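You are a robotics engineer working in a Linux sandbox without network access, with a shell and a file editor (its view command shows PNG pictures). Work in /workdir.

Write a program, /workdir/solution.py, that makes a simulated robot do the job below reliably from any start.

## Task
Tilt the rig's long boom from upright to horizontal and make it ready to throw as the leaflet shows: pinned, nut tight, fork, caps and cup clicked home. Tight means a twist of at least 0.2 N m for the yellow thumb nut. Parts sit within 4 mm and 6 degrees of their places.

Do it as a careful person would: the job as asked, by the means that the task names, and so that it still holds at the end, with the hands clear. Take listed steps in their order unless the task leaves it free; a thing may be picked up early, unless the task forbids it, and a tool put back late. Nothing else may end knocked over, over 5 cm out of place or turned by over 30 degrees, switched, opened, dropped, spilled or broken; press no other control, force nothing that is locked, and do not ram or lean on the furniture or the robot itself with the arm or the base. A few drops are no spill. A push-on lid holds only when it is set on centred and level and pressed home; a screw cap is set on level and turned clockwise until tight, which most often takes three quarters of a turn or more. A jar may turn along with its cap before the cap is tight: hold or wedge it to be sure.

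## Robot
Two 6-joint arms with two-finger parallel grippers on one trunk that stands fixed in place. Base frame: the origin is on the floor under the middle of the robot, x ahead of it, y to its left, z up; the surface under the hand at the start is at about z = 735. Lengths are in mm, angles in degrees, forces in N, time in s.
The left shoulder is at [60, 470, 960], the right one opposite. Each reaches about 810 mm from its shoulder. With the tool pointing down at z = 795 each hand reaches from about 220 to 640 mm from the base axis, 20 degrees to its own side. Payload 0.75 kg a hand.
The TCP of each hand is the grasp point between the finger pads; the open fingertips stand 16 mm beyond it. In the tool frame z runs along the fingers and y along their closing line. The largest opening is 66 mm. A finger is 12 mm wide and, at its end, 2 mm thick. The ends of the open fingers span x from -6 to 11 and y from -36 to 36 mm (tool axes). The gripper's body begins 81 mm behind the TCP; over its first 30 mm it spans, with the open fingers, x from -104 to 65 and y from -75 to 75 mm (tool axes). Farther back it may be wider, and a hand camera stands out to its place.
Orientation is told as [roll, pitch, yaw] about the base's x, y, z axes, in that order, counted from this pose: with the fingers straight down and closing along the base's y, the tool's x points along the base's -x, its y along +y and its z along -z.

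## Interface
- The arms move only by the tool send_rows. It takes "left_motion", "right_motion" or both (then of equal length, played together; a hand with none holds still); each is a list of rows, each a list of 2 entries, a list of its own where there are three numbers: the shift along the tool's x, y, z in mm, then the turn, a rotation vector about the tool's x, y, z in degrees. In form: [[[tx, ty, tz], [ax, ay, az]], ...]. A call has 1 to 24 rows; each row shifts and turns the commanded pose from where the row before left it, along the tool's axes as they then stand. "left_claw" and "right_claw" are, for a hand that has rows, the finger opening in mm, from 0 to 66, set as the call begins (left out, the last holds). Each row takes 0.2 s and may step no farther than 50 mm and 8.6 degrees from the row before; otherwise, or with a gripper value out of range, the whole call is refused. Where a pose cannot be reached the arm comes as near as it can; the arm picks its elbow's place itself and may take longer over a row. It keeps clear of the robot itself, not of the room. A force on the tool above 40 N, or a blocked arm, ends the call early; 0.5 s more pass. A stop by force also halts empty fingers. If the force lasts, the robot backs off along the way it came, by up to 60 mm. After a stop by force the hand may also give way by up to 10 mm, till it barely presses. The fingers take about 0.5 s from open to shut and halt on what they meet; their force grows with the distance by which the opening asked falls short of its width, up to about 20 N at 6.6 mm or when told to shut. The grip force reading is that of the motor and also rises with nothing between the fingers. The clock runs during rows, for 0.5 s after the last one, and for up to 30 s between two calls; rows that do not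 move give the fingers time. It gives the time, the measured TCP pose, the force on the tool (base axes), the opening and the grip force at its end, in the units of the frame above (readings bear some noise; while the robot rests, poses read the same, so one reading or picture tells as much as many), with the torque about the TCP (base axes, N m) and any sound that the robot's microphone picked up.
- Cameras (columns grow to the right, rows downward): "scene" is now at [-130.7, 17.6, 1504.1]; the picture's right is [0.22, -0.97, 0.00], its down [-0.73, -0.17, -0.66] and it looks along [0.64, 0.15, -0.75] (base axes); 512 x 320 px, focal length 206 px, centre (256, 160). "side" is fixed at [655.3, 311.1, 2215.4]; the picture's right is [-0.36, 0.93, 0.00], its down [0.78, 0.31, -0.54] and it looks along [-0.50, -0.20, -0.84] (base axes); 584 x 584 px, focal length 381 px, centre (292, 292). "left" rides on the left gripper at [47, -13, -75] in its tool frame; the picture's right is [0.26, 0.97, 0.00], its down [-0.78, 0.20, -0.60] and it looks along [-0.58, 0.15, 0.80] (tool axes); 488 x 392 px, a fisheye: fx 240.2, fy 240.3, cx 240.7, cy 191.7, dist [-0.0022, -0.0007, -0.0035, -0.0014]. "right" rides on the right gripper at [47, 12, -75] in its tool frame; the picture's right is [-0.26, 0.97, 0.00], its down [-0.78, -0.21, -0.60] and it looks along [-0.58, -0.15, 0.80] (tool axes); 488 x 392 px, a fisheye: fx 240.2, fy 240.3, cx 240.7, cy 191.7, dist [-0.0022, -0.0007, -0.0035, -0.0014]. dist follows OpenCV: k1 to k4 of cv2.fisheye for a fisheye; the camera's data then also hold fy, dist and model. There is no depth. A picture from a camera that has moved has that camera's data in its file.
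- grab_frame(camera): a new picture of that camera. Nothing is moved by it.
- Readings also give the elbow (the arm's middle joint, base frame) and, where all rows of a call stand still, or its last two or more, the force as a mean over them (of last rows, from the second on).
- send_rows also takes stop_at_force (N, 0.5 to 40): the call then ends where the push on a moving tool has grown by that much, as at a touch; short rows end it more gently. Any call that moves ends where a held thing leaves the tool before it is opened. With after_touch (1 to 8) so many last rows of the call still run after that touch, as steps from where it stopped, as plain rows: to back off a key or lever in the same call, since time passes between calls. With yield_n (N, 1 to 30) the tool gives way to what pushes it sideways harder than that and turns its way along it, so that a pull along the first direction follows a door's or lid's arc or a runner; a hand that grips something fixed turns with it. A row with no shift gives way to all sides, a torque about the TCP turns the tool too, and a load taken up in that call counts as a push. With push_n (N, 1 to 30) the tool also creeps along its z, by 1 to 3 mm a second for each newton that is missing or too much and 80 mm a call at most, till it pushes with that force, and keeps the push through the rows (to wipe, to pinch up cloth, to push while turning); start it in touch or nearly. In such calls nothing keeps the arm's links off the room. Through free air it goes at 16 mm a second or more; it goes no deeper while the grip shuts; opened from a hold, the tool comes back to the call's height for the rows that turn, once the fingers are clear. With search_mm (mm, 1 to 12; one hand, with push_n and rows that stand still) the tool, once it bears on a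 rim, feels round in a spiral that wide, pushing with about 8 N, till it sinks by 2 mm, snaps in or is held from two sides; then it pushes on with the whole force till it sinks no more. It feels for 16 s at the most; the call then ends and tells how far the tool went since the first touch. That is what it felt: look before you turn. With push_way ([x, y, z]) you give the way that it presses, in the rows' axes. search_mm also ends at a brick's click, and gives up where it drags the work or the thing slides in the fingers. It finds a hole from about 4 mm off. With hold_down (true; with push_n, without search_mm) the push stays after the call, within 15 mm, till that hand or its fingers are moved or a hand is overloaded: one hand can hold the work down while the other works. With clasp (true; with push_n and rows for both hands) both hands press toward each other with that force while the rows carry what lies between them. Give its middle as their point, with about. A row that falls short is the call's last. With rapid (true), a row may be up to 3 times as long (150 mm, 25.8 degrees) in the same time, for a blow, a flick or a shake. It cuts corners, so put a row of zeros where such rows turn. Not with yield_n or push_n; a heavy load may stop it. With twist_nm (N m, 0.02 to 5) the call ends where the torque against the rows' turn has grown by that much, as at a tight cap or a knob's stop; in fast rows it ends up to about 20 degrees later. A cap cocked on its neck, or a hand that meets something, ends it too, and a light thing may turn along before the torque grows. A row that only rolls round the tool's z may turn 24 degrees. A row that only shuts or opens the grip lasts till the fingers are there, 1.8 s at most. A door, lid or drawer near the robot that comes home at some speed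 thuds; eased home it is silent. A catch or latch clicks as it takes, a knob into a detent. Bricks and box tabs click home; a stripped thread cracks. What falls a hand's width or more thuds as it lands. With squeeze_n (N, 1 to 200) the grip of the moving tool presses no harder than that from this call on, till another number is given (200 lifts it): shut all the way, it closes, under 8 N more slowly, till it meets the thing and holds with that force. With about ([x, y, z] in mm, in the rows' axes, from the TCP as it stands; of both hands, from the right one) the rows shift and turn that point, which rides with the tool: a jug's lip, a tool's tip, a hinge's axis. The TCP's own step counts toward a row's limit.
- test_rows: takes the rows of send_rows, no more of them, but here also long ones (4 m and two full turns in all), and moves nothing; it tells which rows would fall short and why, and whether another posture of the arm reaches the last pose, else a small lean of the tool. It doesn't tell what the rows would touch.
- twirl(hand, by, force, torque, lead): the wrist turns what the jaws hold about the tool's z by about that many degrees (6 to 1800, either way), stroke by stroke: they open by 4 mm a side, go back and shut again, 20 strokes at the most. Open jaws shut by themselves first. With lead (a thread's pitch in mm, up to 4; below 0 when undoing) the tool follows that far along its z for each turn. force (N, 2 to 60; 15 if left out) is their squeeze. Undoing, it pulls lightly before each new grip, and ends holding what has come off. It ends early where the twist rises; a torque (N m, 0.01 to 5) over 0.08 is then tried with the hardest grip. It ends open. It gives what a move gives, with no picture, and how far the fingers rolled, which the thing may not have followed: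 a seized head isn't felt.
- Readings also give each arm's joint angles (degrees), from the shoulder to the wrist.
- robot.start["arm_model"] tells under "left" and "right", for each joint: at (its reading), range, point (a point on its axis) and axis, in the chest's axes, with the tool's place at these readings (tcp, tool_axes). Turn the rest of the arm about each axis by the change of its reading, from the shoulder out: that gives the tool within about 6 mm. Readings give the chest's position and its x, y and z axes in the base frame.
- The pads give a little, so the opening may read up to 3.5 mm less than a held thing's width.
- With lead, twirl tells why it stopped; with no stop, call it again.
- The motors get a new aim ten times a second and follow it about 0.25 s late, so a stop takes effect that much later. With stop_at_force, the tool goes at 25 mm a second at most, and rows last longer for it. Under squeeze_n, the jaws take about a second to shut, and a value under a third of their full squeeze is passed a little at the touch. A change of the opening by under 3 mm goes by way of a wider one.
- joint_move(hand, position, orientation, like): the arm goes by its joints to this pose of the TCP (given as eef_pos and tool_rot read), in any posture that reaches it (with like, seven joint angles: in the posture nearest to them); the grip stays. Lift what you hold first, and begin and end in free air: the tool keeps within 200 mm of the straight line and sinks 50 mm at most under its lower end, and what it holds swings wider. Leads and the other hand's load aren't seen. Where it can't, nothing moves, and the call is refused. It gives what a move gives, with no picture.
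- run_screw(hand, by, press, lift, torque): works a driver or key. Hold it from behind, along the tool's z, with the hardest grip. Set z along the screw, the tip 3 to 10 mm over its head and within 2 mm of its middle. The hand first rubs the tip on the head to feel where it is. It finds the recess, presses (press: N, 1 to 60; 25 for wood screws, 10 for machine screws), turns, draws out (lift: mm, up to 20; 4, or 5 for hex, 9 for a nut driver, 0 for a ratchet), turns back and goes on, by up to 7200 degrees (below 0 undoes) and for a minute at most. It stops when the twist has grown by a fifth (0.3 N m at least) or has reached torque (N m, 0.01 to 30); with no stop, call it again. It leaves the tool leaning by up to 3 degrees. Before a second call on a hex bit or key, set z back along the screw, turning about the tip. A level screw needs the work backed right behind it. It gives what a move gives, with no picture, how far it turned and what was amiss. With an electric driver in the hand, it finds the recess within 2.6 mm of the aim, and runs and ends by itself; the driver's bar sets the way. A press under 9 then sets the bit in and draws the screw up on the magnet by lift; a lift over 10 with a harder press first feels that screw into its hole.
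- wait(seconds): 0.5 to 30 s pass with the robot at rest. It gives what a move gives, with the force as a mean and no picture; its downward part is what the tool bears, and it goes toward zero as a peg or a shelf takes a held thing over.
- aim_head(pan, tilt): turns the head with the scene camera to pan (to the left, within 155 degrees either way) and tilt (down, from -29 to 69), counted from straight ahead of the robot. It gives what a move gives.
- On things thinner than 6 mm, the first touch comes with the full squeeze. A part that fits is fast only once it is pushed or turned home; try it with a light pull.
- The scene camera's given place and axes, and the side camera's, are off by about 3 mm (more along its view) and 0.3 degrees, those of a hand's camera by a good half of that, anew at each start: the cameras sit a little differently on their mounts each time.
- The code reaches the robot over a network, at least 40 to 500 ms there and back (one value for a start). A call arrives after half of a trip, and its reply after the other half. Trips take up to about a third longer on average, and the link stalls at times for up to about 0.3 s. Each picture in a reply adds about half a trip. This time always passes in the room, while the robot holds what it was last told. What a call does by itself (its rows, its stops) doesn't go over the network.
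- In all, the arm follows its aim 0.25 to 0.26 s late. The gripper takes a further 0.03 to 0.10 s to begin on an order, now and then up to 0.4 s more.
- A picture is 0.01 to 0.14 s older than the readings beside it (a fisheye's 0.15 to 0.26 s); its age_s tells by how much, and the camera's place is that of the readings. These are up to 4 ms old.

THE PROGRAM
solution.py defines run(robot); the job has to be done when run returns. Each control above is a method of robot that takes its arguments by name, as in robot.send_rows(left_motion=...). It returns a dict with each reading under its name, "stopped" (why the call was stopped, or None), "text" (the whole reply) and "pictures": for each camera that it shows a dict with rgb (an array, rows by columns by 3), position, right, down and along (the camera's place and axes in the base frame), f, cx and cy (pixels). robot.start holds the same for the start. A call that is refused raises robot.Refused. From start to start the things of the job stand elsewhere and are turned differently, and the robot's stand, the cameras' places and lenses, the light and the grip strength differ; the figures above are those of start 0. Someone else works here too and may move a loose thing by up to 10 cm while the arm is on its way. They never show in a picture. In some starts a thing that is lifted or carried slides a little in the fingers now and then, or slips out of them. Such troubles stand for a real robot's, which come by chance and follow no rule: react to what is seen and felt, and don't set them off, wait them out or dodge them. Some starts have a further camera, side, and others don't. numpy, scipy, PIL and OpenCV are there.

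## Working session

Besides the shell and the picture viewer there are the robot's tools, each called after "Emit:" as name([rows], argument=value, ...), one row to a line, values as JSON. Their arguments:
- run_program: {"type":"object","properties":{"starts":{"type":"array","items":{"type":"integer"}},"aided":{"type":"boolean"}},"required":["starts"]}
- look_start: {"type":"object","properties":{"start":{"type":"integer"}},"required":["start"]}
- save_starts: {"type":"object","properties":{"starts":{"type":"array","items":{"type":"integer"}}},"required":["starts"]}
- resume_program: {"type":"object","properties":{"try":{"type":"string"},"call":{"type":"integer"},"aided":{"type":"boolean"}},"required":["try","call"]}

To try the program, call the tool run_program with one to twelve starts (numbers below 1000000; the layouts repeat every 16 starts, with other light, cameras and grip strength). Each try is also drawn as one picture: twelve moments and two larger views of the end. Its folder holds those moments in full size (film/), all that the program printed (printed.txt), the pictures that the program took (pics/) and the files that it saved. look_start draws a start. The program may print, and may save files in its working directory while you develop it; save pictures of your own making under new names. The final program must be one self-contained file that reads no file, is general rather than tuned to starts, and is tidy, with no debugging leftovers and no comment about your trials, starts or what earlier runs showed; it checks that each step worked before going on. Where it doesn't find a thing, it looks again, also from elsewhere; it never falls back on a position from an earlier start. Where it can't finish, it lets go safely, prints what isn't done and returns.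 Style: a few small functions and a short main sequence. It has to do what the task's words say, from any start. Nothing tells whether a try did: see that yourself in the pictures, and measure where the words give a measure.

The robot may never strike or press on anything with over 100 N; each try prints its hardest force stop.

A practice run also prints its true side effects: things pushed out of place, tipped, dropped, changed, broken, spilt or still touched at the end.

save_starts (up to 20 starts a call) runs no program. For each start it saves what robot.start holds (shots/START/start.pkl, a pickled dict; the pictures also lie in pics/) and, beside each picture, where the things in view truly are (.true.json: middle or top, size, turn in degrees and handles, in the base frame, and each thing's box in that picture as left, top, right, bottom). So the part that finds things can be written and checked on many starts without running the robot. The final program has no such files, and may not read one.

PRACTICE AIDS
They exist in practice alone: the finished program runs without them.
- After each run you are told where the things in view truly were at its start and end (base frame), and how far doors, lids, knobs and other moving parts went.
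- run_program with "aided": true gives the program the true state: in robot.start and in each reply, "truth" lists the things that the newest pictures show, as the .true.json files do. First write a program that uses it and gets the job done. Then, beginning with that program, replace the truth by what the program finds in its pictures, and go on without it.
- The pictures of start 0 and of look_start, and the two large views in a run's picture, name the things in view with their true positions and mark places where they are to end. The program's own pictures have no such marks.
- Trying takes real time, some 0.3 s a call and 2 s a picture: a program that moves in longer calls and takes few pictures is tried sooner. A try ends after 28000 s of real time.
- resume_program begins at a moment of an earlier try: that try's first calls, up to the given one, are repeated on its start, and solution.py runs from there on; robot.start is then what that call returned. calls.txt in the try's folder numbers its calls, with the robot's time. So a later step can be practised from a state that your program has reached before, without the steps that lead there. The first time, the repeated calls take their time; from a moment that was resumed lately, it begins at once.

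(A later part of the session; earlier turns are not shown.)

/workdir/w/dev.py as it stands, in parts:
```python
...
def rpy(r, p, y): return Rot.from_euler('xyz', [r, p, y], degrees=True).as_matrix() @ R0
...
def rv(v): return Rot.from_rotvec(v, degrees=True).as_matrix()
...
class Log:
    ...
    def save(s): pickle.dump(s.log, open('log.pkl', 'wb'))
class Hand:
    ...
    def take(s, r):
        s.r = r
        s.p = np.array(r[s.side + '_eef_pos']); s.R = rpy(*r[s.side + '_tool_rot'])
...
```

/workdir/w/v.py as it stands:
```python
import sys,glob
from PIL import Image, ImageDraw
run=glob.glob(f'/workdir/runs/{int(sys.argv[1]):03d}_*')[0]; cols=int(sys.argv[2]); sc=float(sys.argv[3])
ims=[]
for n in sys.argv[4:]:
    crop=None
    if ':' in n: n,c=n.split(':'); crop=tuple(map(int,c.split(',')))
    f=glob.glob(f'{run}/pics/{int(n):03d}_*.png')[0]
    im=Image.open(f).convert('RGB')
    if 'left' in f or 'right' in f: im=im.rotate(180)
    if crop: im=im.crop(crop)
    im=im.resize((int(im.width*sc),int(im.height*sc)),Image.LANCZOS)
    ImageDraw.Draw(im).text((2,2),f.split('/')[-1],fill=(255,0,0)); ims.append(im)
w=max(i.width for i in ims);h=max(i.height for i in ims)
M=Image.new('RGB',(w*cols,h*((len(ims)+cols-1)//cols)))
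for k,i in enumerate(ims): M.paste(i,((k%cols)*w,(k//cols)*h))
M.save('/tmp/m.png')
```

View /tmp/m2.png

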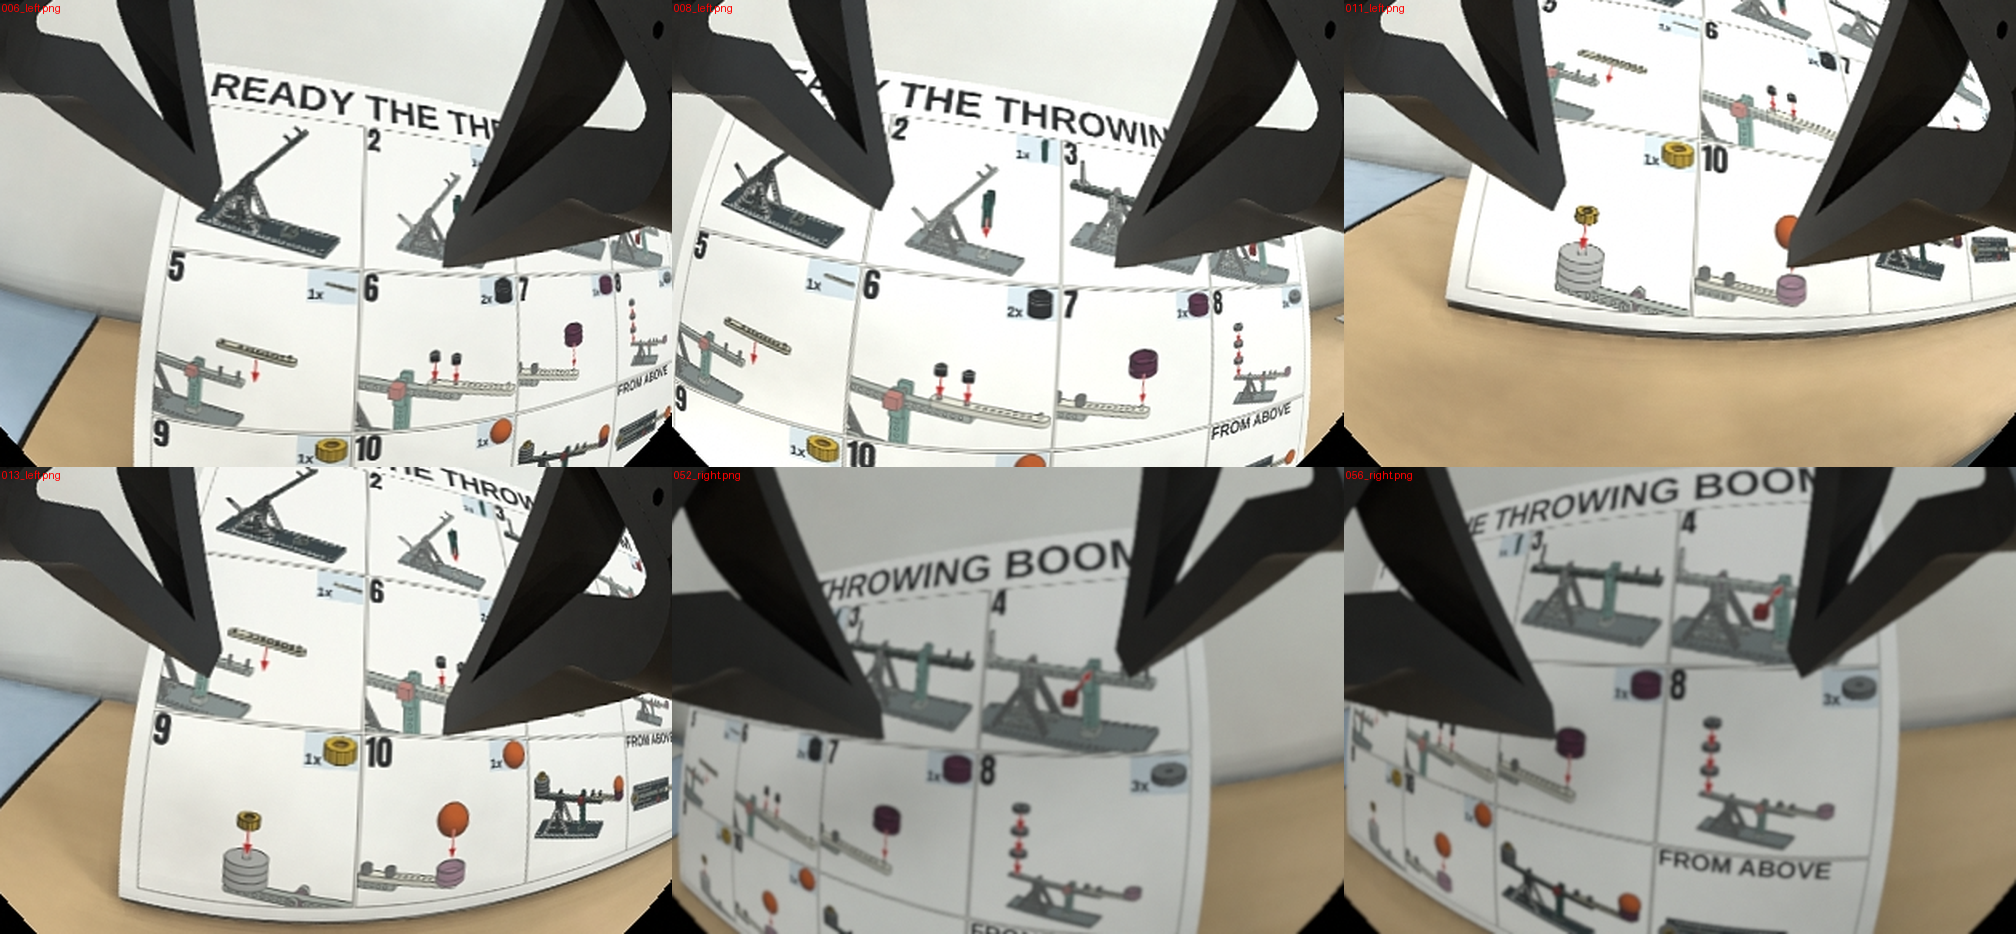

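View /tmp/m.png

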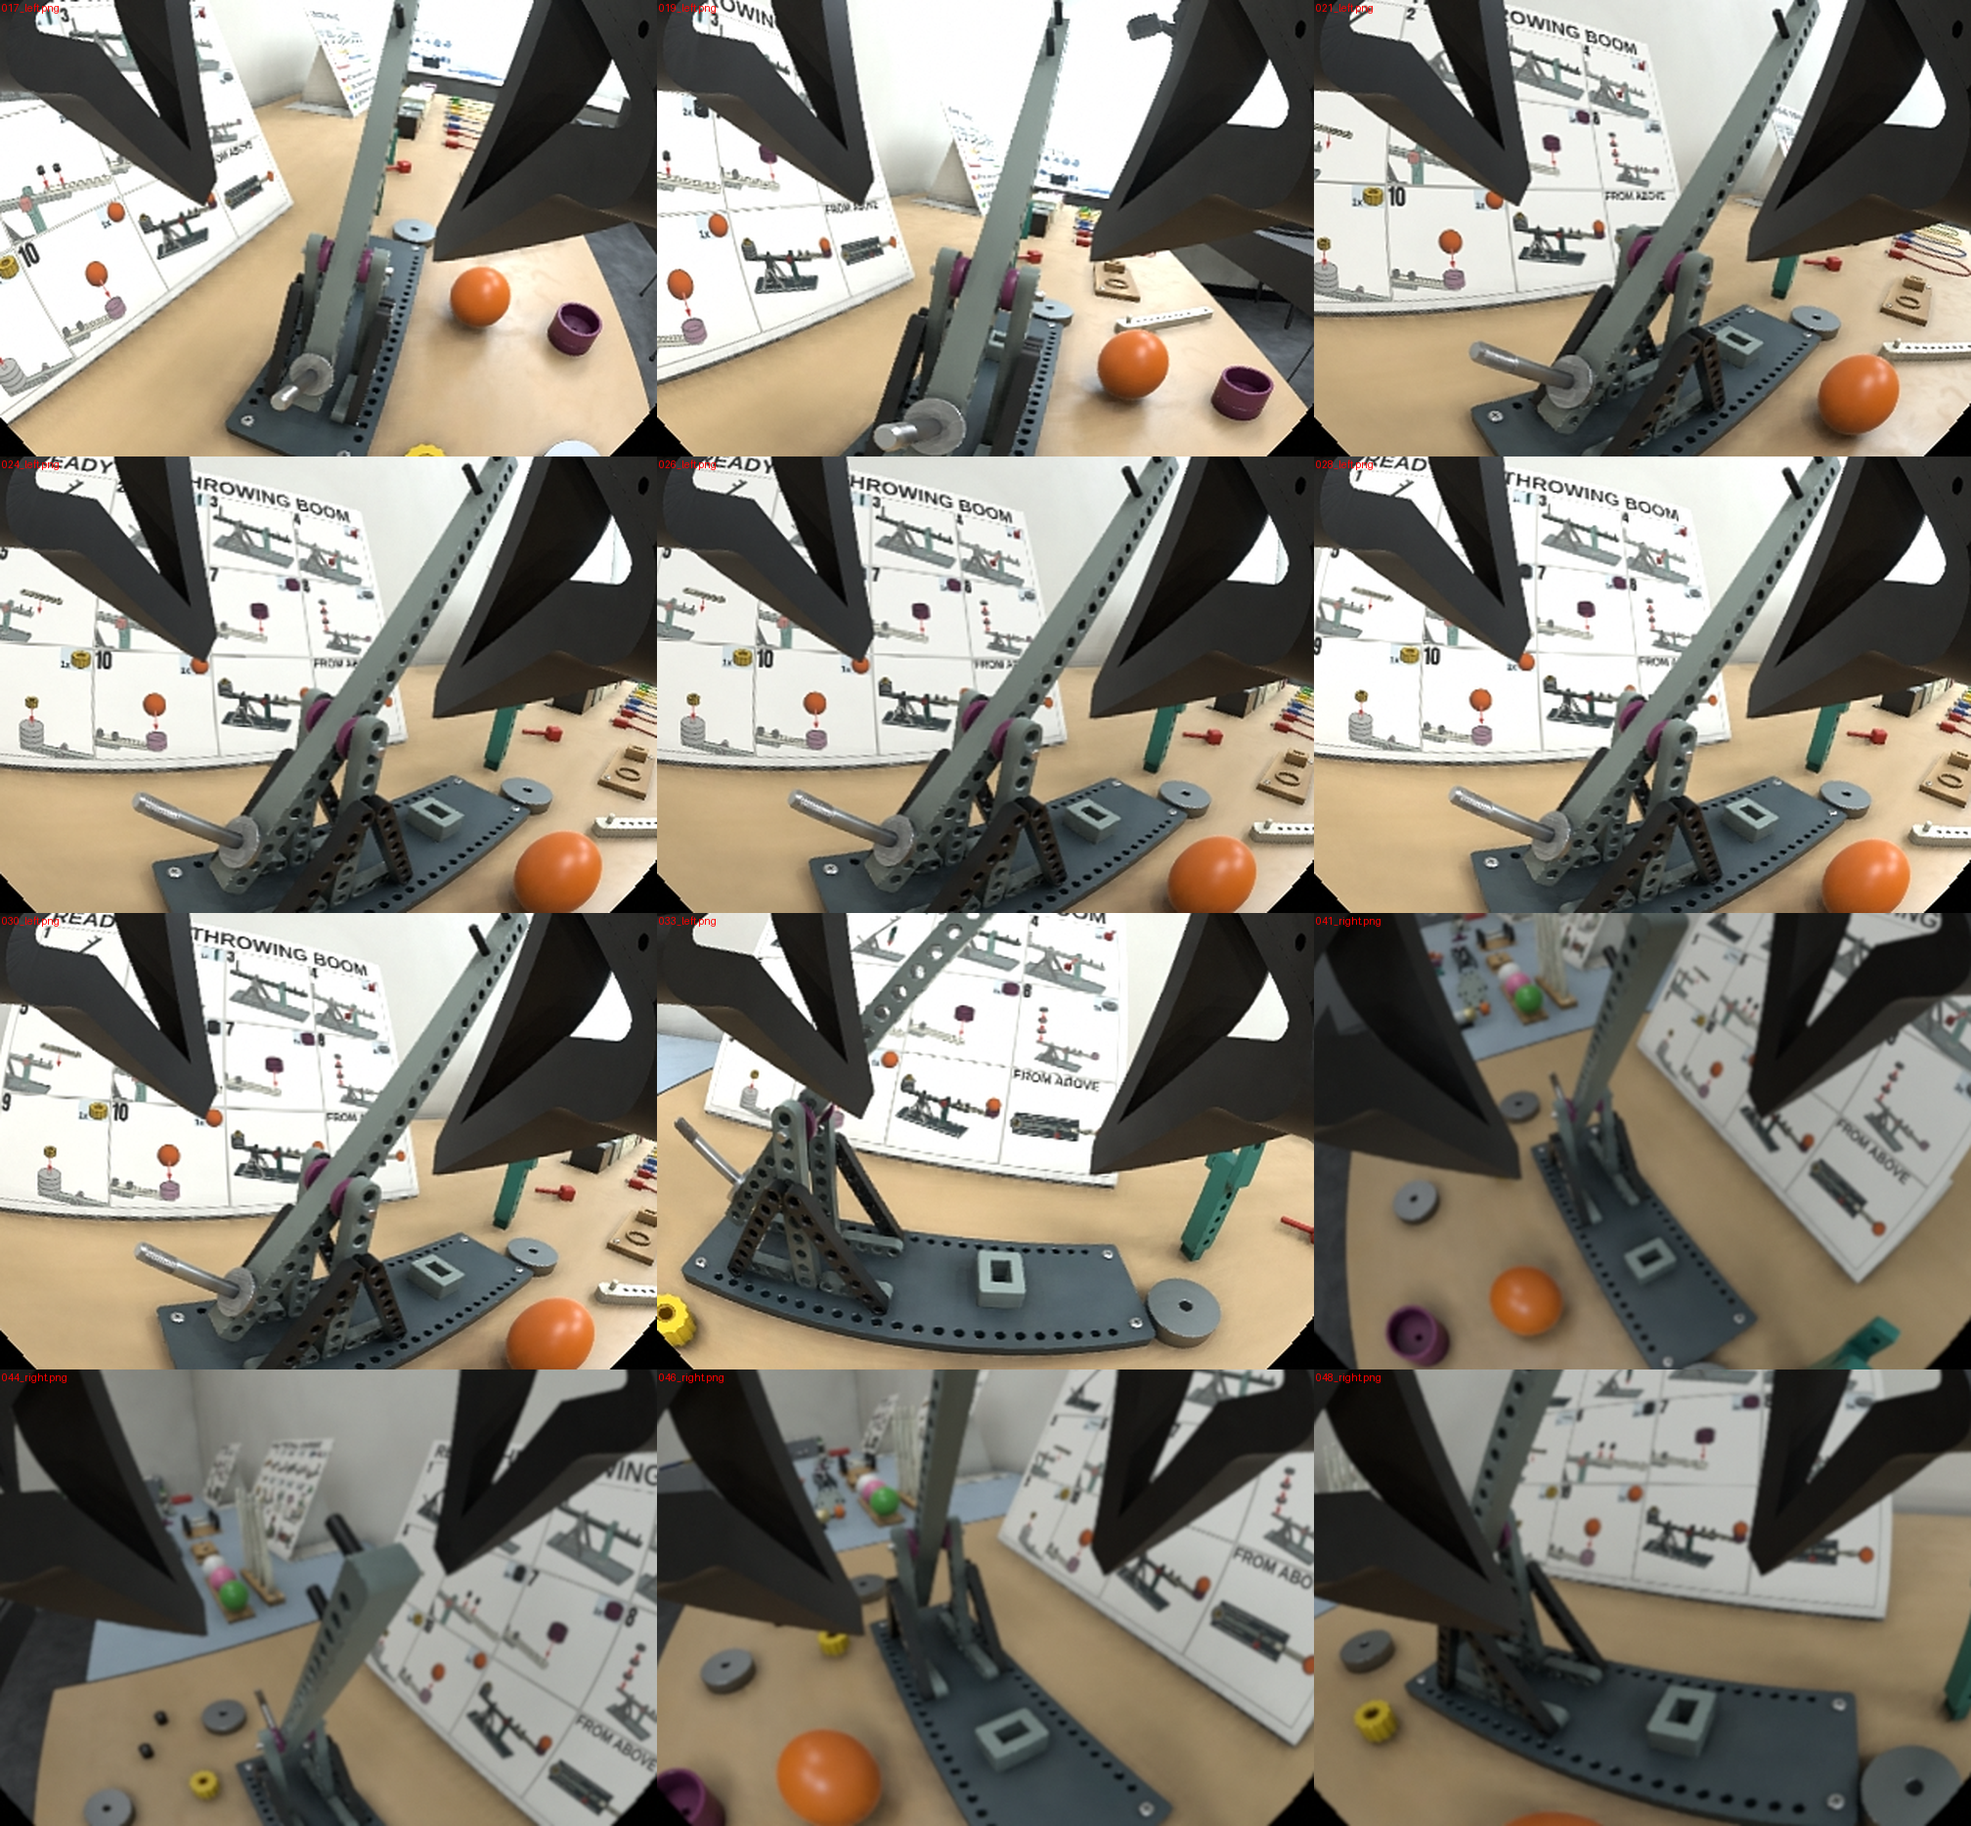

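```bash
cd /workdir; head -16 runs/003_start0/printed.txt | cut -c1-330; python3 - <<'E'
import pickle
L=pickle.load(open('/workdir/runs/003_start0/log.pkl','rb'))
for n,k,r in L[15:30]:
    if n=='send_rows': print(r['left_joint angles'], r['wall'])
    else: print(n, r['wall'], list(r.keys()))
E
```

```text
right go [ 330. -330. 1000.] [-0.6  0.3  0. ] -> [-0.1  2.5 -3.4] [0.3 0.7 0.1] F [6.2, 3.4, 2.1] o 66.0 None t 1.9 w1.6 []
left go [ 400.  200. 1060.] [0.6 0.5 0. ] -> [ -0.9  -3.7 -15.8] [ 1.   1.4 -0. ] F [-0.9, 0.8, -5.3] o 66.0 None t 3.3 w1.2 []
left go [ 560.  200. 1040.] [  0. -40. -15.] -> [-3.  -1.5  3.4] [-0.7  0.3 -0. ] F [2.9, -2.7, 3.8] o 66.0 None t 5.1 w1.7 []
left go [661.1 217.1 956.1] [ -0. -50. -20.] -> [-0.9  0.9 -1.2] [-0.   0.7 -0.2] F [-10.9, 4.1, 0.3] o 66.0 None t 6.9 w1.8 []
left go [661.1 127.1 956.1] [ -0. -50. -20.] -> [-0.   3.   0.8] [-0.4  0.2  0.1] F [-11.5, 8.1, -1.8] o 66.0 None t 8.7 w1.1 []
left go [615.6 217.1 826.1] [ -0. -50. -20.] -> [ -3.7  -2.6 -11.4] [0.1 1.2 0. ] F [5.7, -2.8, -6.0] o 66.0 None t 11.1 w2.1 []
left go [640.1 217.1 896.1] [ -0. -50. -20.] -> [ -6.8   1.7 -22.6] [ 0.3  2.3 -0.1] F [-1.1, 0.9, -5.9] o 66.0 None t 13.2 w1.8 []
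left go [ 520.  260. 1000.] [  0. -40. -20.] -> [ 6.8 -0.9  8.5] [-0.3 -1.6  0.1] F [7.5, -4.3, -0.9] o 66.0 None t 15.0 w1.5 []
left go [500.7 162.5 903.5] [  0. -35. -80.] -> [ 1.9 -0.7 19.9] [-0.6 -2.2  0.2] F [-8.6, 4.9, -1.0] o 66.0 None t 17.8 w2.3 []
left go [505.5 149.  885.6] [ -0. -55. -80.] -> [ 5.7 -3.9  6.6] [-0.2 -1.  -0.1] F [1.0, -2.1, 2.6] o 66.0 None t 19.6 w1.4 []
left go [478.8 143.2 894.5] [ -0. -50. -50.] -> [  4.7  -2.2 -10.4] [ 0.1  0.8 -0.3] F [7.5, -4.3, -3.5] o 66.0 None t 21.8 w1.6 []
left go [445.2  96.3 893.7] [  0. -55. -15.] -> [31.9 34.7 -9.8] [  2.8   4.2 -27.6] F [6.2, -4.7, -4.1] o 66.0 None t 23.1 w0.9 ["left hand out of reach, approached as far as the arm can: row 2 (row 2: the arm can't take that pose from this posture; short by 11.0 mm and 6.0 degrees)"]
left go [445.2  96.3 963.7] [  0. -55. -15.] -> [ 30.1  34.1 -78.3] [  2.8   4.5 -26.7] F [6.7, -5.3, -4.1] o 66.0 None t 24.1 w0.9 ["left hand out of reach, approached as far as the arm can: row 1 (row 1: the arm can't take that pose from this posture; short by 22.0 mm and 6.0 degrees)"]
left go [446.6  54.2 991.3] [  0. -40. -10.] -> [  24.2   75.8 -104.2] [ -3.8  -7.7 -29.9] F [2.0, 2.2, -3.4] o 66.0 None t 25.5 w1.1 ['left hand out of reach, approached as far as the arm can: row 1 (row 1: joint 4, 6 at its end (1 is at the shoulder); short by 18.0 mm and 5.0 degrees)']
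left go [400.   59.4 908.8] [  0. -40. -10.] -> [ 69.7  69.8 -20.7] [ -3.6  -7.4 -29.3] F [1.0, 1.2, -3.3] o 66.0 None t 26.4 w0.8 ["left hand out of reach, approached as far as the arm can: row 1 (row 1: the arm can't take that pose from this posture; short by 21.0 mm and 6.0 degrees)"]
left go [447.5  13.5 853.5] [  0. -35. -10.] -> [ 6.8 -2.5 18.4] [-1.3 -1.6 -0.3] F [-6.5, 10.5, 0.0] o 66.0 None t 28.7 w1.8 []
[21.2, 32.0, 0.0, 94.2, 73.9, 46.8, -110.8] 1.4252753257751465
grab_frame 1.8066661357879639 ['stopped', 'text', 'taken', 'truth', 'pictures', 'wall', 'state']
[32.8, 22.0, 0.0, 110.2, 90.3, 13.6, -101.6] 1.6106319427490234
grab_frame 1.6489250659942627 ['stopped', 'text', 'taken', 'truth', 'pictures', 'wall', 'state']
[37.9, 21.5, 0.0, 111.5, 130.7, 4.4, -134.2] 0.8826189041137695
grab_frame 1.6658275127410889 ['stopped', 'text', 'taken', 'truth', 'pictures', 'wall', 'state']
[38.4, 21.2, 0.0, 111.6, 136.8, 3.5, -139.3] 0.8582291603088379
grab_frame 1.5027039051055908 ['stopped', 'text', 'taken', 'truth', 'pictures', 'wall', 'state']
[39.5, 20.5, 0.0, 111.5, 143.4, 0.7, -143.6] 1.0569257736206055
grab_frame 1.5764756202697754 ['stopped', 'text', 'taken', 'truth', 'pictures', 'wall', 'state']
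[39.9, 20.3, 0.0, 111.2, 144.2, -0.5, -143.7] 0.7716186046600342
grab_frame 1.5633304119110107 ['stopped', 'text', 'taken', 'truth', 'pictures', 'wall', 'state']
[57.5, 40.4, 0.0, 72.7, 143.2, -45.7, -111.4] 1.7654566764831543
grab_frame 1.7589731216430664 ['stopped', 'text', 'taken', 'truth', 'pictures', 'wall', 'state']
[54.7, 15.2, 0.0, 70.7, 173.6, -85.4, -145.8] 1.6488709449768066
```

```bash
cd /workdir; python3 w/v.py 3 1 4.5 33:40,150,460,392; cp /tmp/m.png /tmp/m2.png; python3 w/v.py 3 1 4.5 21:100,60,460,392
```

```text
(no output)
```

View /tmp/m2.png

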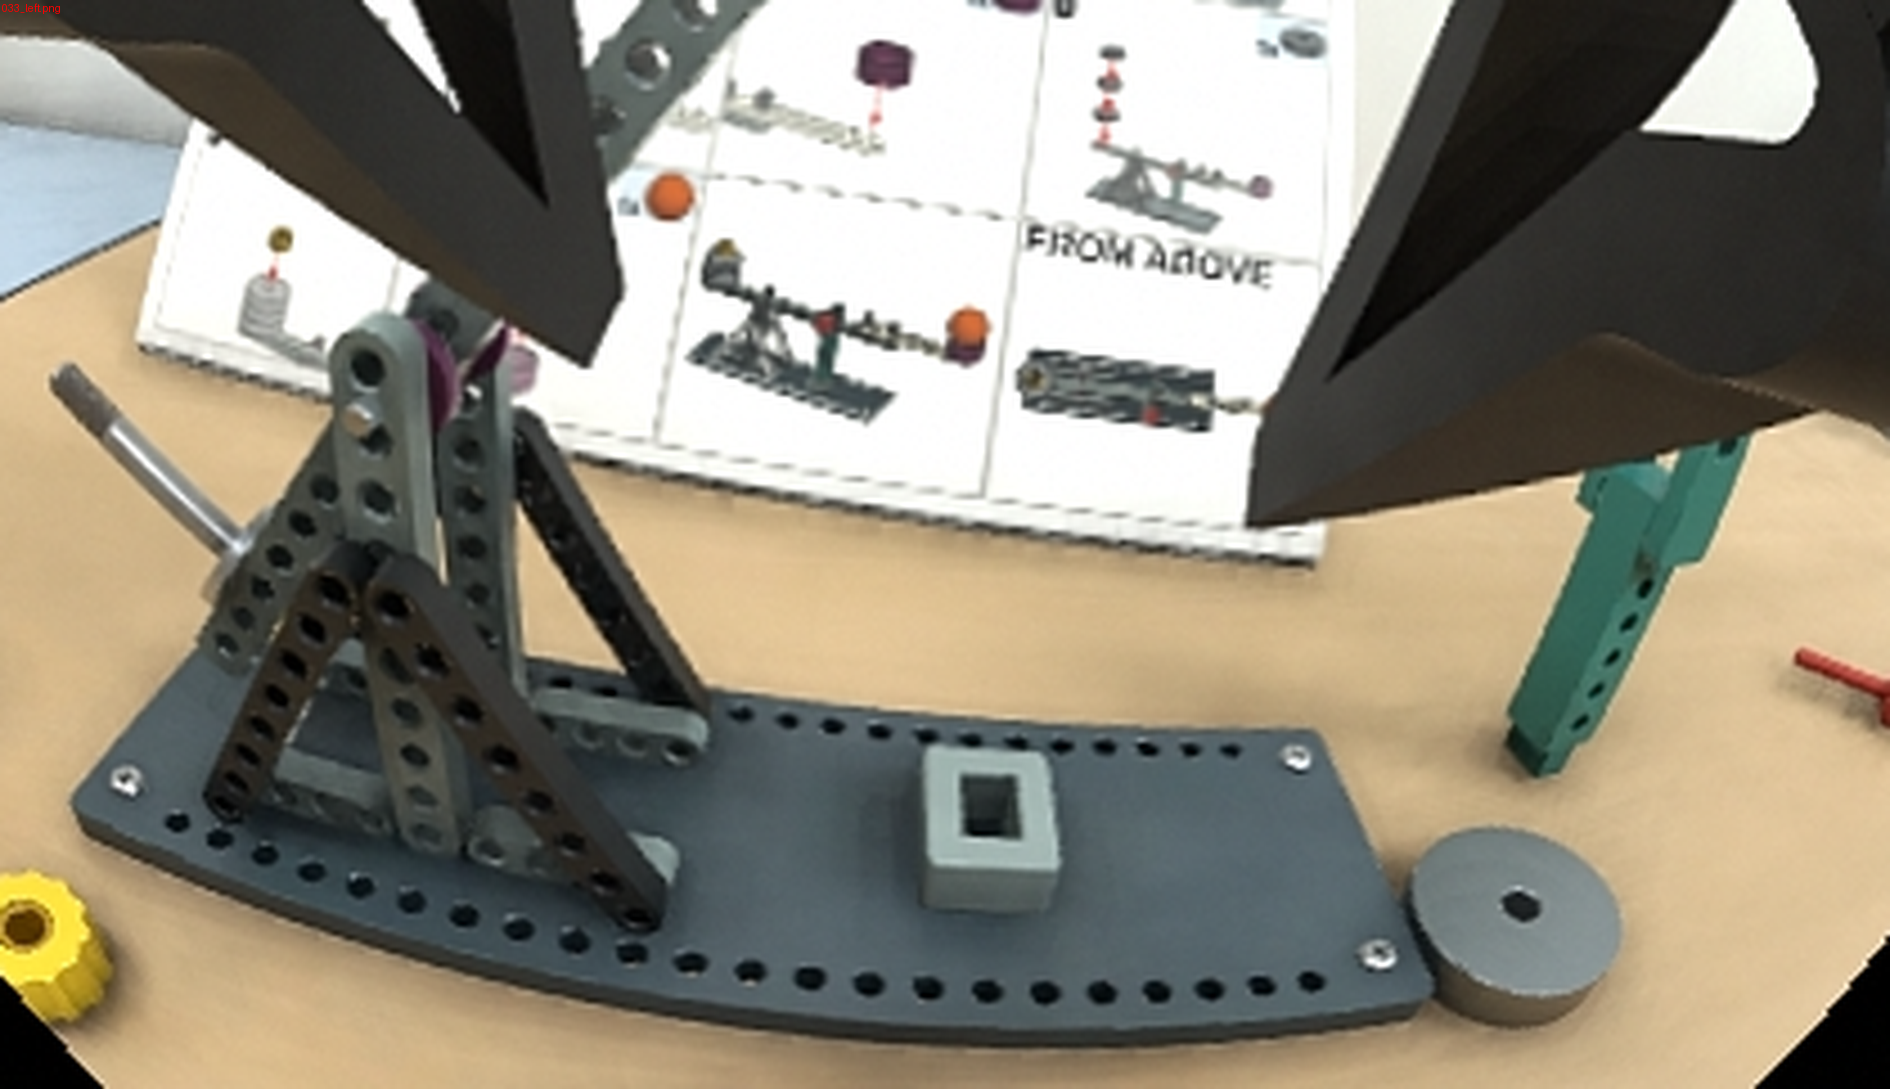

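View /tmp/m.png

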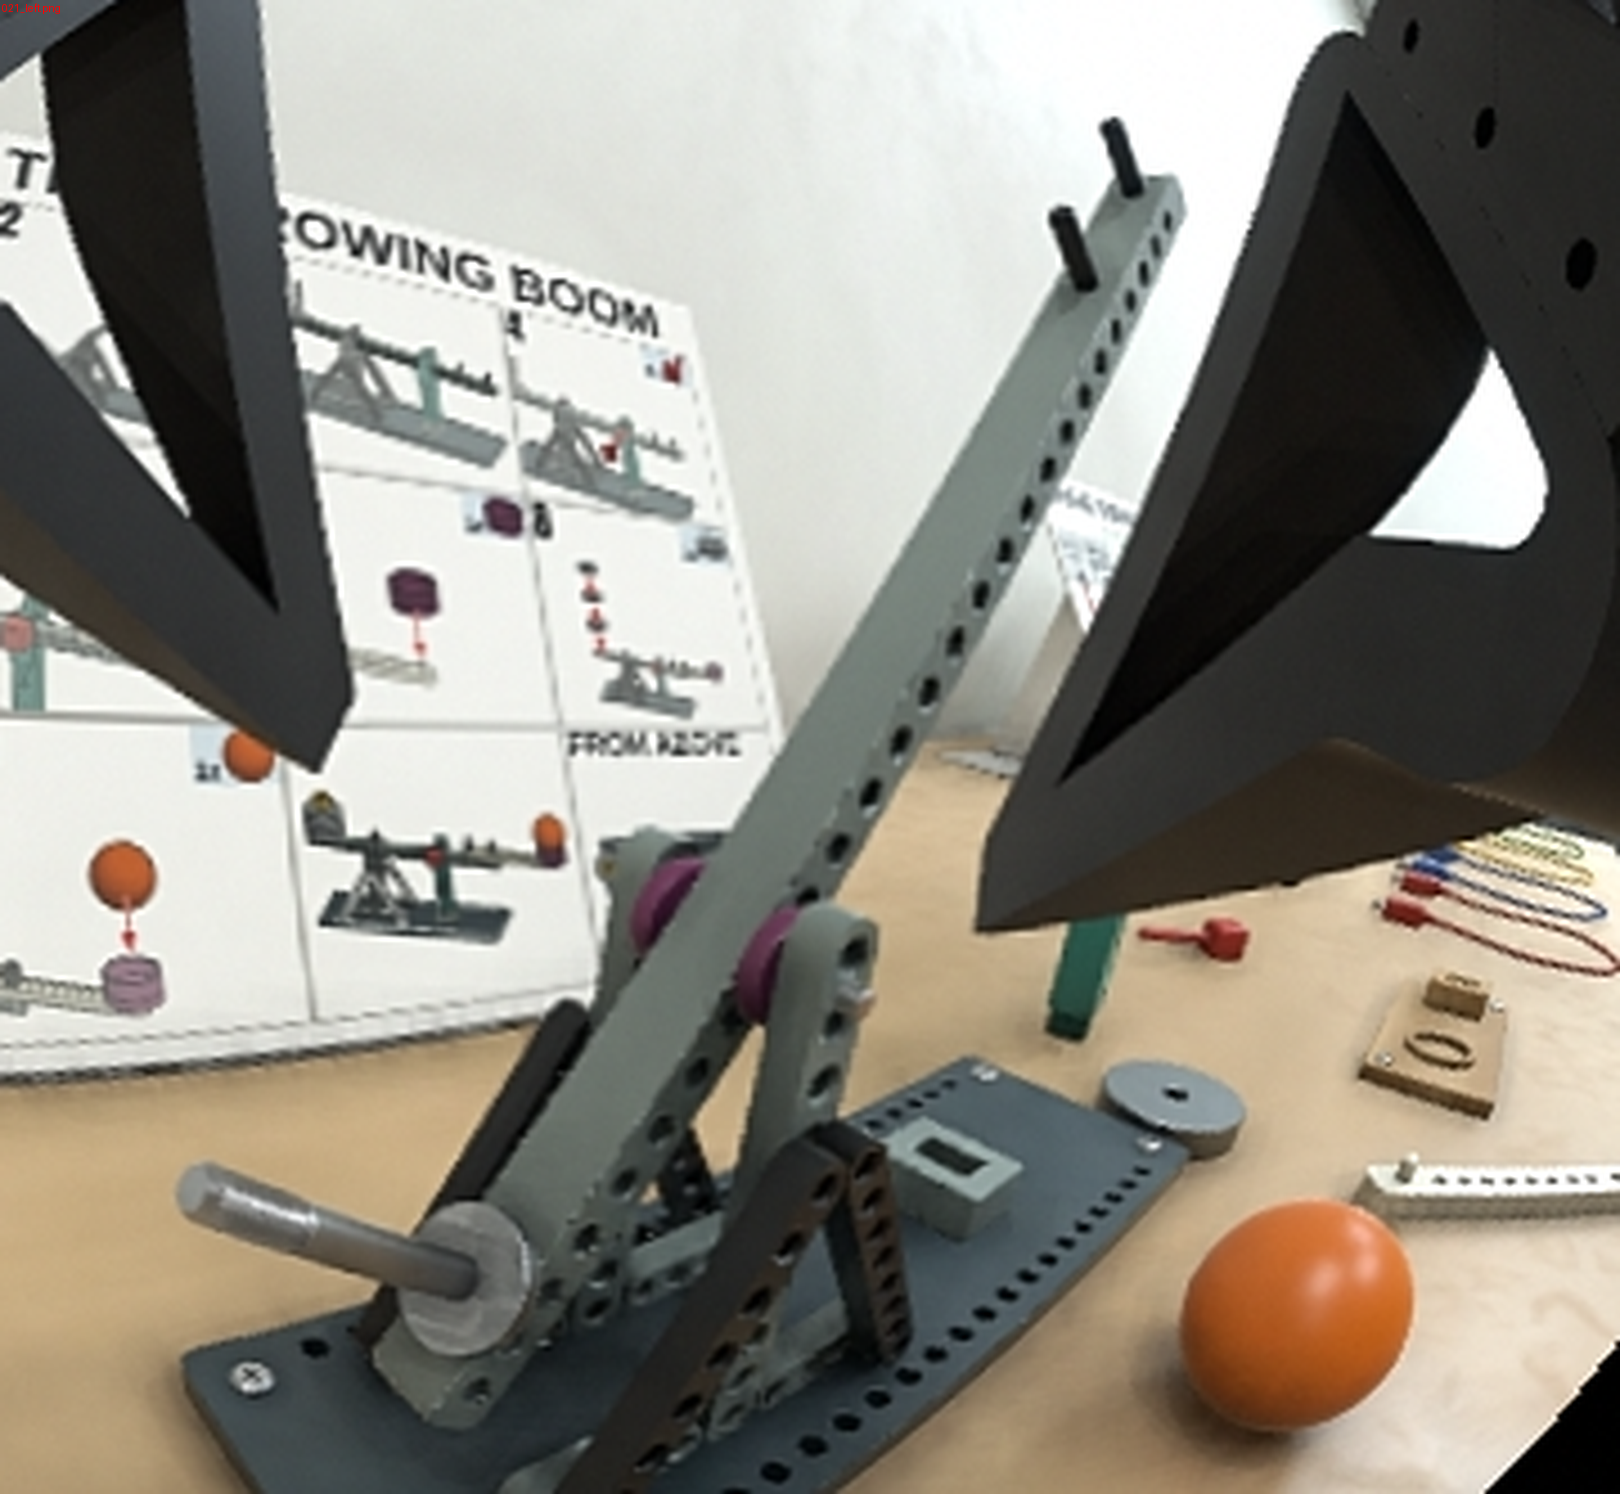

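```bash
cd /workdir; cat > w/kin0.py <<'E'
import numpy as np
from scipy.spatial.transform import Rotation as Rot
from dev import *
J=[0,1,3,4,5,6]
class Kin:
    def __init__(s,start,side):
        m=start['arm_model'][side]
        s.at=np.array(m['at'])[J]; s.rng=np.array(m['range'])[J]
        s.pt=np.array(m['point'])[J]+np.array([0,0,960.]); s.ax=np.array(m['axis'])[J]; s.ax/=np.linalg.norm(s.ax,axis=1)[:,None]
        s.tcp=np.array(m['tcp'])+[0,0,960.]; s.R=Rot.from_matrix(np.array(m['tool_axes']).T).as_matrix()
    def fk(s,q):
        R=np.eye(3);t=np.zeros(3);A=[];P=[]
        for i in range(6):
            A.append(R@s.ax[i]);P.append(R@s.pt[i]+t)
            Ri=rv(s.ax[i]*(q[i]-s.at[i])); t=t+R@(s.pt[i]-Ri@s.pt[i]); R=R@Ri
        p=R@s.tcp+t; A=np.array(A);P=np.array(P)
        Jm=np.vstack([np.cross(A,p-P).T*np.pi/180,A.T])
        return p,R@s.R,Jm,P,A
    def ik(s,p,R,q):
        q=np.array(q,float)
        for i in range(30):
            p0,R0_,Jm,_,_=s.fk(q)
            e=np.r_[p-p0,Rot.from_matrix(R@R0_.T).as_rotvec(degrees=True)]
            if np.abs(e).max()<1e-4:break
            q+=np.clip(np.linalg.solve(Jm.T@Jm+1e-6*np.eye(6),Jm.T@e),-10,10)
        return q
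E
cat > /tmp/a.py <<'E'
import sys; sys.path.insert(0,'/workdir/w')
from kin0 import *
import re
np.set_printoptions(precision=2)
L=pickle.load(open('/workdir/runs/003_start0/log.pkl','rb'))
st=L[0][2]
K={s:Kin(st,s) for s in ('left','right')}
for s in K:
    p,R,_,P,A=K[s].fk(np.zeros(6)); print(s,p,R,P,A,sep='\n')
cmd={s:[np.array(st[s+'_eef_pos']),rpy(*st[s+'_tool_rot'])] for s in K}
prev={s:K[s].at for s in K}
for n,k,r in L[1:]:
    if n!='send_rows':continue
    s='left' if 'left_motion' in k else 'right'
    p,R=cmd[s]
    for t,a in k[s+'_motion']: p=p+R@t;R=R@rv(a)
    cmd[s]=[p,R]
    q=np.array(r[s+'_joint angles'])[J]; pm=np.array(r[s+'_eef_pos']);Rm=rpy(*r[s+'_tool_rot'])
    qm=K[s].ik(pm,Rm,q); qc=K[s].ik(p,R,q)
    F=np.r_[r[s+'_wrist_force'],r[s+'_wrist_torque']]
    _,_,Jm,P,A=K[s].fk(qm)
    tau=np.cross(A,pm-P)@F[:3]/1000+A@F[3:]
    if 'out of reach' in r['text']: cmd[s]=[pm,Rm]; prev[s]=qm; continue
    print(s[0],'fkerr',K[s].fk(q)[0]-pm,'move',(qm-prev[s]).round(0),'err',qm-qc,'tau',tau); prev[s]=qm
E
python3 /tmp/a.py
```

```text
left
[ 119.58  470.02 1759.79]
[[ 1.  0. -0.]
 [-0.  1. -0.]
 [ 0.  0.  1.]]
[[  60.    470.    912.  ]
 [  60.    470.    960.  ]
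 [ 119.55  469.95 1260.02]
 [ 119.58  470.   1460.05]
 [ 119.59  469.95 1560.07]
 [ 119.61  469.98 1664.78]]
[[ 0.  0. -1.]
 [ 0.  1.  0.]
 [ 0.  1. -0.]
 [-0.  0. -1.]
 [ 0.  1.  0.]
 [-0.  0. -1.]]
right
[ 119.35 -469.99 1759.76]
[[ 1. -0. -0.]
 [ 0.  1.  0.]
 [ 0. -0.  1.]]
[[  60.   -470.    911.9 ]
 [  60.   -470.    960.  ]
 [ 119.52 -469.97 1260.01]
 [ 119.5  -470.   1460.  ]
 [ 119.48 -469.99 1560.04]
 [ 119.46 -469.93 1664.75]]
[[ 0.  0.  1.]
 [ 0.  1.  0.]
 [ 0.  1.  0.]
 [-0.  0.  1.]
 [-0.  1. -0.]
 [-0.  0.  1.]]
r fkerr [-0.18 -0.16 -0.4 ] move [-25. -29.  37.   0.  -8. -25.] err [ 0.04  0.66 -0.02  0.6  -0.16 -0.19] tau [ 0.01 -0.16 -2.29 -0.04 -1.18  0.02]
l fkerr [-0.04  0.15 -0.13] move [-13.  -1.  -9.  -0.  11. -13.] err [ 0.41  1.42  0.96  0.11 -0.67  0.39] tau [-0.07  1.99  1.55  0.03 -0.02  0.05]
l fkerr [-0.08  0.16 -0.54] move [ -7.  -0.   9. -15. -49. -15.] err [ 0.1  -0.51  0.07  0.87  0.29 -0.16] tau [ 0.5  -1.65 -2.16  0.03 -0.91  0.05]
l fkerr [-0.09 -0.43 -0.2 ] move [ -9.  16.  -5.   9. -23. -16.] err [-0.19 -0.01 -0.06  1.46  0.59 -1.41] tau [ 0.29  0.09  2.69  0.03  1.68 -0.04]
l fkerr [-0.21 -0.09  0.22] move [  9.   9. -16. -12.   8.  15.] err [-0.35 -0.44  0.62  0.89 -0.28 -0.58] tau [-0.91  1.07  3.18  0.08  1.92  0.02]
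l fkerr [-0.48 -0.49 -0.47] move [ -6.  -2.  34. -91. -26.  90.] err [ 0.38  1.12 -0.18  2.92 -0.09 -2.32] tau [-0.08  2.69  0.04  0.04  0.05  0.03]
l fkerr [ 0.15  0.42 -0.05] move [ -2.  -4.  -7.  92.   6. -94.] err [-0.06  1.37  1.15  2.49 -0.41 -2.06] tau [-0.15  3.58  2.54  0.02  0.78 -0.03]
l fkerr [-0.23 -0.22  0.36] move [  1. -29.  15.   8.  20.  -8.] err [-0.51  1.53 -0.5   1.06 -0.45 -1.07] tau [ 0.47  0.62 -1.97  0.01 -1.45 -0.02]
l fkerr [-0.38  0.01  0.13] move [ -1.  19. -13.  46.  18. -88.] err [-0.01 -0.84  0.99  0.36 -0.01 -0.17] tau [ 0.37  0.72  2.95 -0.62  1.52 -0.04]
l fkerr [-0.11 -0.14  0.16] move [ -4.   6.   7.  36.  -2. -34.] err [ 0.22 -0.68 -0.45 -0.01  0.03  0.3 ] tau [ 0.48 -1.56 -1.39  0.43 -0.11 -0.03]
l fkerr [-0.2   0.32  0.01] move [ 12. -10.  16.  17. -33.   9.] err [-0.22  1.27 -0.55 -0.07  0.77  0.17] tau [-0.46  1.23 -1.57  0.12 -0.26 -0.03]
l fkerr [-0.13 -0.32  0.26] move [ 18.  20. -39.  -0. -45.  32.] err [-0.33 -1.3  -0.64 -0.65  0.17 -0.34] tau [-1.05  0.89  3.23  0.35 -1.96 -0.  ]
l fkerr [0.17 0.11 0.17] move [ -3. -25.  -2.  30. -40. -34.] err [ 0.45 -1.33  2.26 -0.84  1.44  0.11] tau [ 0.04  2.3   1.8   0.09 -0.11 -0.03]
r fkerr [-0.03  0.07  0.11] move [  6.  16. -30.   2.  -7. -34.] err [-0.21 -0.94  0.84  0.14  0.42  0.33] tau [-0.11  0.87  2.99 -0.16  2.07 -0.02]
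r fkerr [ 0.03 -0.07  0.18] move [  6.  24. -18.   8.  -4. -27.] err [-0.08 -0.82  0.87 -0.   -0.18  0.2 ] tau [ 0.66  1.39  3.48 -0.13  2.28 -0.  ]
r fkerr [-0.32 -0.   -0.82] move [ -1.   0.  -1.  15. -14.  -8.] err [-0.1  -0.08  0.78  0.49  0.2  -0.3 ] tau [ 0.3  -0.25  0.17  0.02  0.39 -0.01]
r fkerr [ 0.34 -0.5  -0.67] move [ -1.   0.  21.   7. -16. -14.] err [ 0.06 -0.89  0.23  0.62 -0.08 -0.64] tau [-0.11 -1.46 -1.24  0.12 -0.23 -0.02]
r fkerr [-0.31  0.43  0.14] move [ 13.   4.  -0. -56.  -8.  93.] err [-0.33 -0.71  0.54  0.34 -0.32 -0.44] tau [-0.71 -0.28  2.14  0.12  1.25  0.05]
r fkerr [ 0.25 -0.23 -0.1 ] move [-13. -17.  -7.  20.  28. -29.] err [ 0.17  1.49  0.95  0.12 -0.95  0.33] tau [0.09 2.23 1.47 0.04 0.19 0.  ]
r fkerr [-0.19  0.07  0.08] move [ -2.  35. -42. -10.  -7.  11.] err [ 0.15 -1.55  2.61  0.31 -0.96  0.24] tau [-0.82  1.33  3.17  0.1   2.81  0.06]
```

```bash
cd /workdir; cat > solution.py <<'E'
import sys; sys.path.insert(0,'/workdir/w')
from kin0 import *
np.set_printoptions(precision=2)
Z=[[0,0,0],[0,0,0]]
def run(robot):
    robot=Log(robot)
    L = Hand(robot, 'left'); K=Kin(robot.start,'left')
    def rep(tag,r):
        L.take(r); q=np.array(r['left_joint angles'])[J]
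        qm=K.ik(L.p,L.R,q);qc=K.ik(L.cp,L.cR,q)
        F=np.r_[r['left_wrist_force'],r['left_wrist_torque']];_,_,Jm,P,A=K.fk(qm)
        tau=np.cross(A,L.p-P)@F[:3]/1000+A@F[3:]
        print(tag,'t',r['t'],'p',L.p,'e',L.p-L.cp,'qe',qm-qc,'tau',tau)
    def step(d,n=1,still=0):
        r=robot.send_rows(left_motion=[[(L.cR.T@np.array(d,float)/n).tolist(),[0,0,0]]]*n+[Z]*still); L.cp=L.cp+d; rep('step%s'%str(d),r)
    rep('go',L.go([470,250,900],aim(-30,20)))
    for s in (.5,.5,1,2,4): rep('wait',robot.wait(seconds=s))
    for i in range(8): step([0,0,-2])
    for i in range(12): step([0,0,2])
    for s in (.5,2): rep('wait',robot.wait(seconds=s))
    for i in range(6): step([0,1,0])
    for i in range(8): step([0,-1,0])
    step([0,0,-40],2)
    for s in (.5,1,2): rep('wait',robot.wait(seconds=s))
    step([0,0,40],10)
    for i in range(3): step([0,0,0],2)
    step([0,0,-40],10)
    for i in range(3): step([0,0,0],2)
    robot.save()
E
```

```text
(no output)
```

Emit:
run_program(starts=[0])

```text
start 0: the program ran to its end; ended at 62 s after 54 calls; force stops 0; side effects: none; picture: runs/004_start0/film.png
truly, at the start (base frame, mm): trigger pin middle [543.0, -321.0, 744.0], turned -45.0 degrees; boom extension middle [346.0, -175.0, 744.0], turned 34.0 degrees; throwing ball middle [413.0, -18.0, 761.0], turned -84.0 degrees; counterweight disc middle [484.0, -135.0, 741.0], turned 76.0 degrees; counterweight disc middle [477.0, 223.0, 741.0], turned 48.0 degrees; counterweight disc middle [336.0, 130.0, 741.0], turned -116.0 degrees; fork post middle [541.0, -173.0, 790.0], turned 99.0 degrees; locking cap middle [406.0, 251.0, 742.0], turned -78.0 degrees; locking cap middle [383.0, 203.0, 742.0], turned -135.0 degrees; ball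 cup middle [317.0, -13.0, 747.0], turned -176.0 degrees; yellow thumb nut middle [434.0, 134.0, 742.0], turned 129.0 degrees; rig boom middle [509.0, 49.0, 875.0], turned to 55.0 degrees (shut -8.0, open 58.0); boom leaflet middle [747.0, 61.0, 868.0], turned -94.0 degrees
truly, at the end (base frame, mm): trigger pin middle [543.0, -321.0, 744.0], turned -45.0 degrees; boom extension middle [346.0, -175.0, 744.0], turned 34.0 degrees; throwing ball middle [413.0, -18.0, 761.0], turned -84.0 degrees; counterweight disc middle [484.0, -135.0, 741.0], turned 76.0 degrees; counterweight disc middle [477.0, 223.0, 741.0], turned 48.0 degrees; counterweight disc middle [336.0, 130.0, 741.0], turned -116.0 degrees; fork post middle [541.0, -173.0, 790.0], turned 99.0 degrees; locking cap middle [406.0, 251.0, 742.0], turned -78.0 degrees; locking cap middle [383.0, 203.0, 742.0], turned -135.0 degrees; ball cup middle [317.0, -13.0, 747.0], turned -176.0 degrees; yellow thumb nut middle [434.0, 134.0, 742.0], turned 129.0 degrees; rig boom middle [509.0, 49.0, 875.0], turned to 55.0 degrees (shut -8.0, open 58.0); green cargo ball middle [563.0, 478.0, 769.0], turned 90.0 degrees; drive motor middle [451.0, 511.0, 752.0], turned -84.0 degrees; rack post middle [633.0, 491.0, 833.0], turned -90.0 degrees; boom leaflet middle [747.0, 61.0, 868.0], turned -94.0 degrees
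truly, parts that move: rig boom turns from -8 (shut) to 58 (open) degrees: 55 at the start, 55 to 55 on the way, 55 at the end
38] tau [ 0.01  0.81 -0.41  0.07 -0.53  0.04]
step[0, -1, 0] t 41.1 p [469.  253.5 899.9] e [-1.   1.5 -8.1] qe [-0.27  0.91  0.14  0.57 -0.03 -0.51] tau [-0.32  0.76  0.25 -0.07 -0.18 -0.02]
step[0, -1, 0] t 41.9 p [468.4 252.3 900.1] e [-1.6  1.3 -7.9] qe [-0.22  0.82  0.23  0.6  -0.03 -0.58] tau [-0.33  1.15  0.83 -0.05  0.03  0.03]
step[0, -1, 0] t 42.8 p [468.  251.4 900.3] e [-2.   1.4 -7.7] qe [-0.21  0.69  0.41  0.61 -0.17 -0.57] tau [-0.05  1.66  1.86 -0.02  0.52  0.  ]
step[0, -1, 0] t 43.6 p [467.4 249.9 900.5] e [-2.6  0.9 -7.5] qe [-0.11  0.62  0.46  0.56 -0.17 -0.44] tau [-0.27  1.49  2.22 -0.09  0.83  0.  ]
step[0, -1, 0] t 44.4 p [467.6 249.6 900.9] e [-2.4  1.6 -7.1] qe [-0.21  0.56  0.47  0.61 -0.11 -0.57] tau [-0.33  1.49  2.07 -0.07  0.66  0.05]
step[0, 0, -40] t 45.4 p [472.7 246.8 878. ] e [ 2.7 -1.2 10. ] qe [-0.17 -0.85 -0.75  0.56  0.91 -0.5 ] tau [ 0.06 -1.36 -1.41 -0.   -0.32 -0.01]
wait t 46.5 p [472.6 246.7 876.9] e [ 2.6 -1.3  8.9] qe [-0.15 -0.74 -0.66  0.56  0.72 -0.49] tau [-0.71 -1.2  -1.33 -0.17 -0.3  -0.  ]
wait t 48.1 p [472.3 246.8 876.4] e [ 2.3 -1.2  8.4] qe [-0.15 -0.7  -0.64  0.55  0.76 -0.47] tau [-0.04 -1.39 -1.4  -0.04 -0.34 -0.03]
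wait t 50.7 p [471.9 247.  875.6] e [ 1.9 -1.   7.6] qe [-0.14 -0.69 -0.48  0.55  0.59 -0.47] tau [ 0.11 -1.23 -0.96  0.02 -0.1  -0.01]
step[0, 0, 40] t 53.3 p [466.2 249.5 894.3] e [ -3.8   1.5 -13.7] qe [-0.09  1.32  0.56  0.52 -0.16 -0.4 ] tau [-0.13  2.54  1.88 -0.01  0.25  0.03]
step[0, 0, 0] t 54.3 p [466.6 249.4 894.8] e [ -3.4   1.4 -13.2] qe [-0.12  1.34  0.42  0.58 -0.04 -0.56] tau [-0.64  2.18  1.64 -0.16  0.21  0.02]
step[0, 0, 0] t 55.4 p [466.9 249.2 895.3] e [ -3.1   1.2 -12.7] qe [-0.12  1.31  0.38  0.58 -0.07 -0.56] tau [-0.38  2.53  1.7  -0.09  0.16  0.02]
step[0, 0, 0] t 56.4 p [467. 249. 896.] e [ -3.   1. -12.] qe [-0.1   1.23  0.37  0.58 -0.08 -0.54] tau [ 0.37  2.15  1.19  0.12 -0.04 -0.  ]
step[0, 0, -40] t 59.0 p [471.9 246.5 876. ] e [ 1.9 -1.5  8. ] qe [-0.08 -0.73 -0.48  0.52  0.52 -0.39] tau [ 0.35 -1.31 -1.45  0.05 -0.33 -0.05]
step[0, 0, 0] t 60.0 p [471.7 246.6 875.6] e [ 1.7 -1.4  7.6] qe [-0.08 -0.73 -0.39  0.52  0.43 -0.39] tau [-0.24 -1.86 -1.68 -0.05 -0.36 -0.01]
step[0, 0, 0] t 61.0 p [471.7 246.7 875.2] e [ 1.7 -1.3  7.2] qe [-0.09 -0.65 -0.45  0.52  0.51 -0.4 ] tau [ 0.   -0.94 -0.7  -0.03 -0.03 -0.04]
step[0, 0, 0] t 62.0 p [471.5 246.8 874.9] e [ 1.5 -1.2  6.9] qe [-0.09 -0.66 -0.37  0.53  0.44 -0.41] tau [ 0.04 -1.01 -0.69  0.01  0.   -0.  ]
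```

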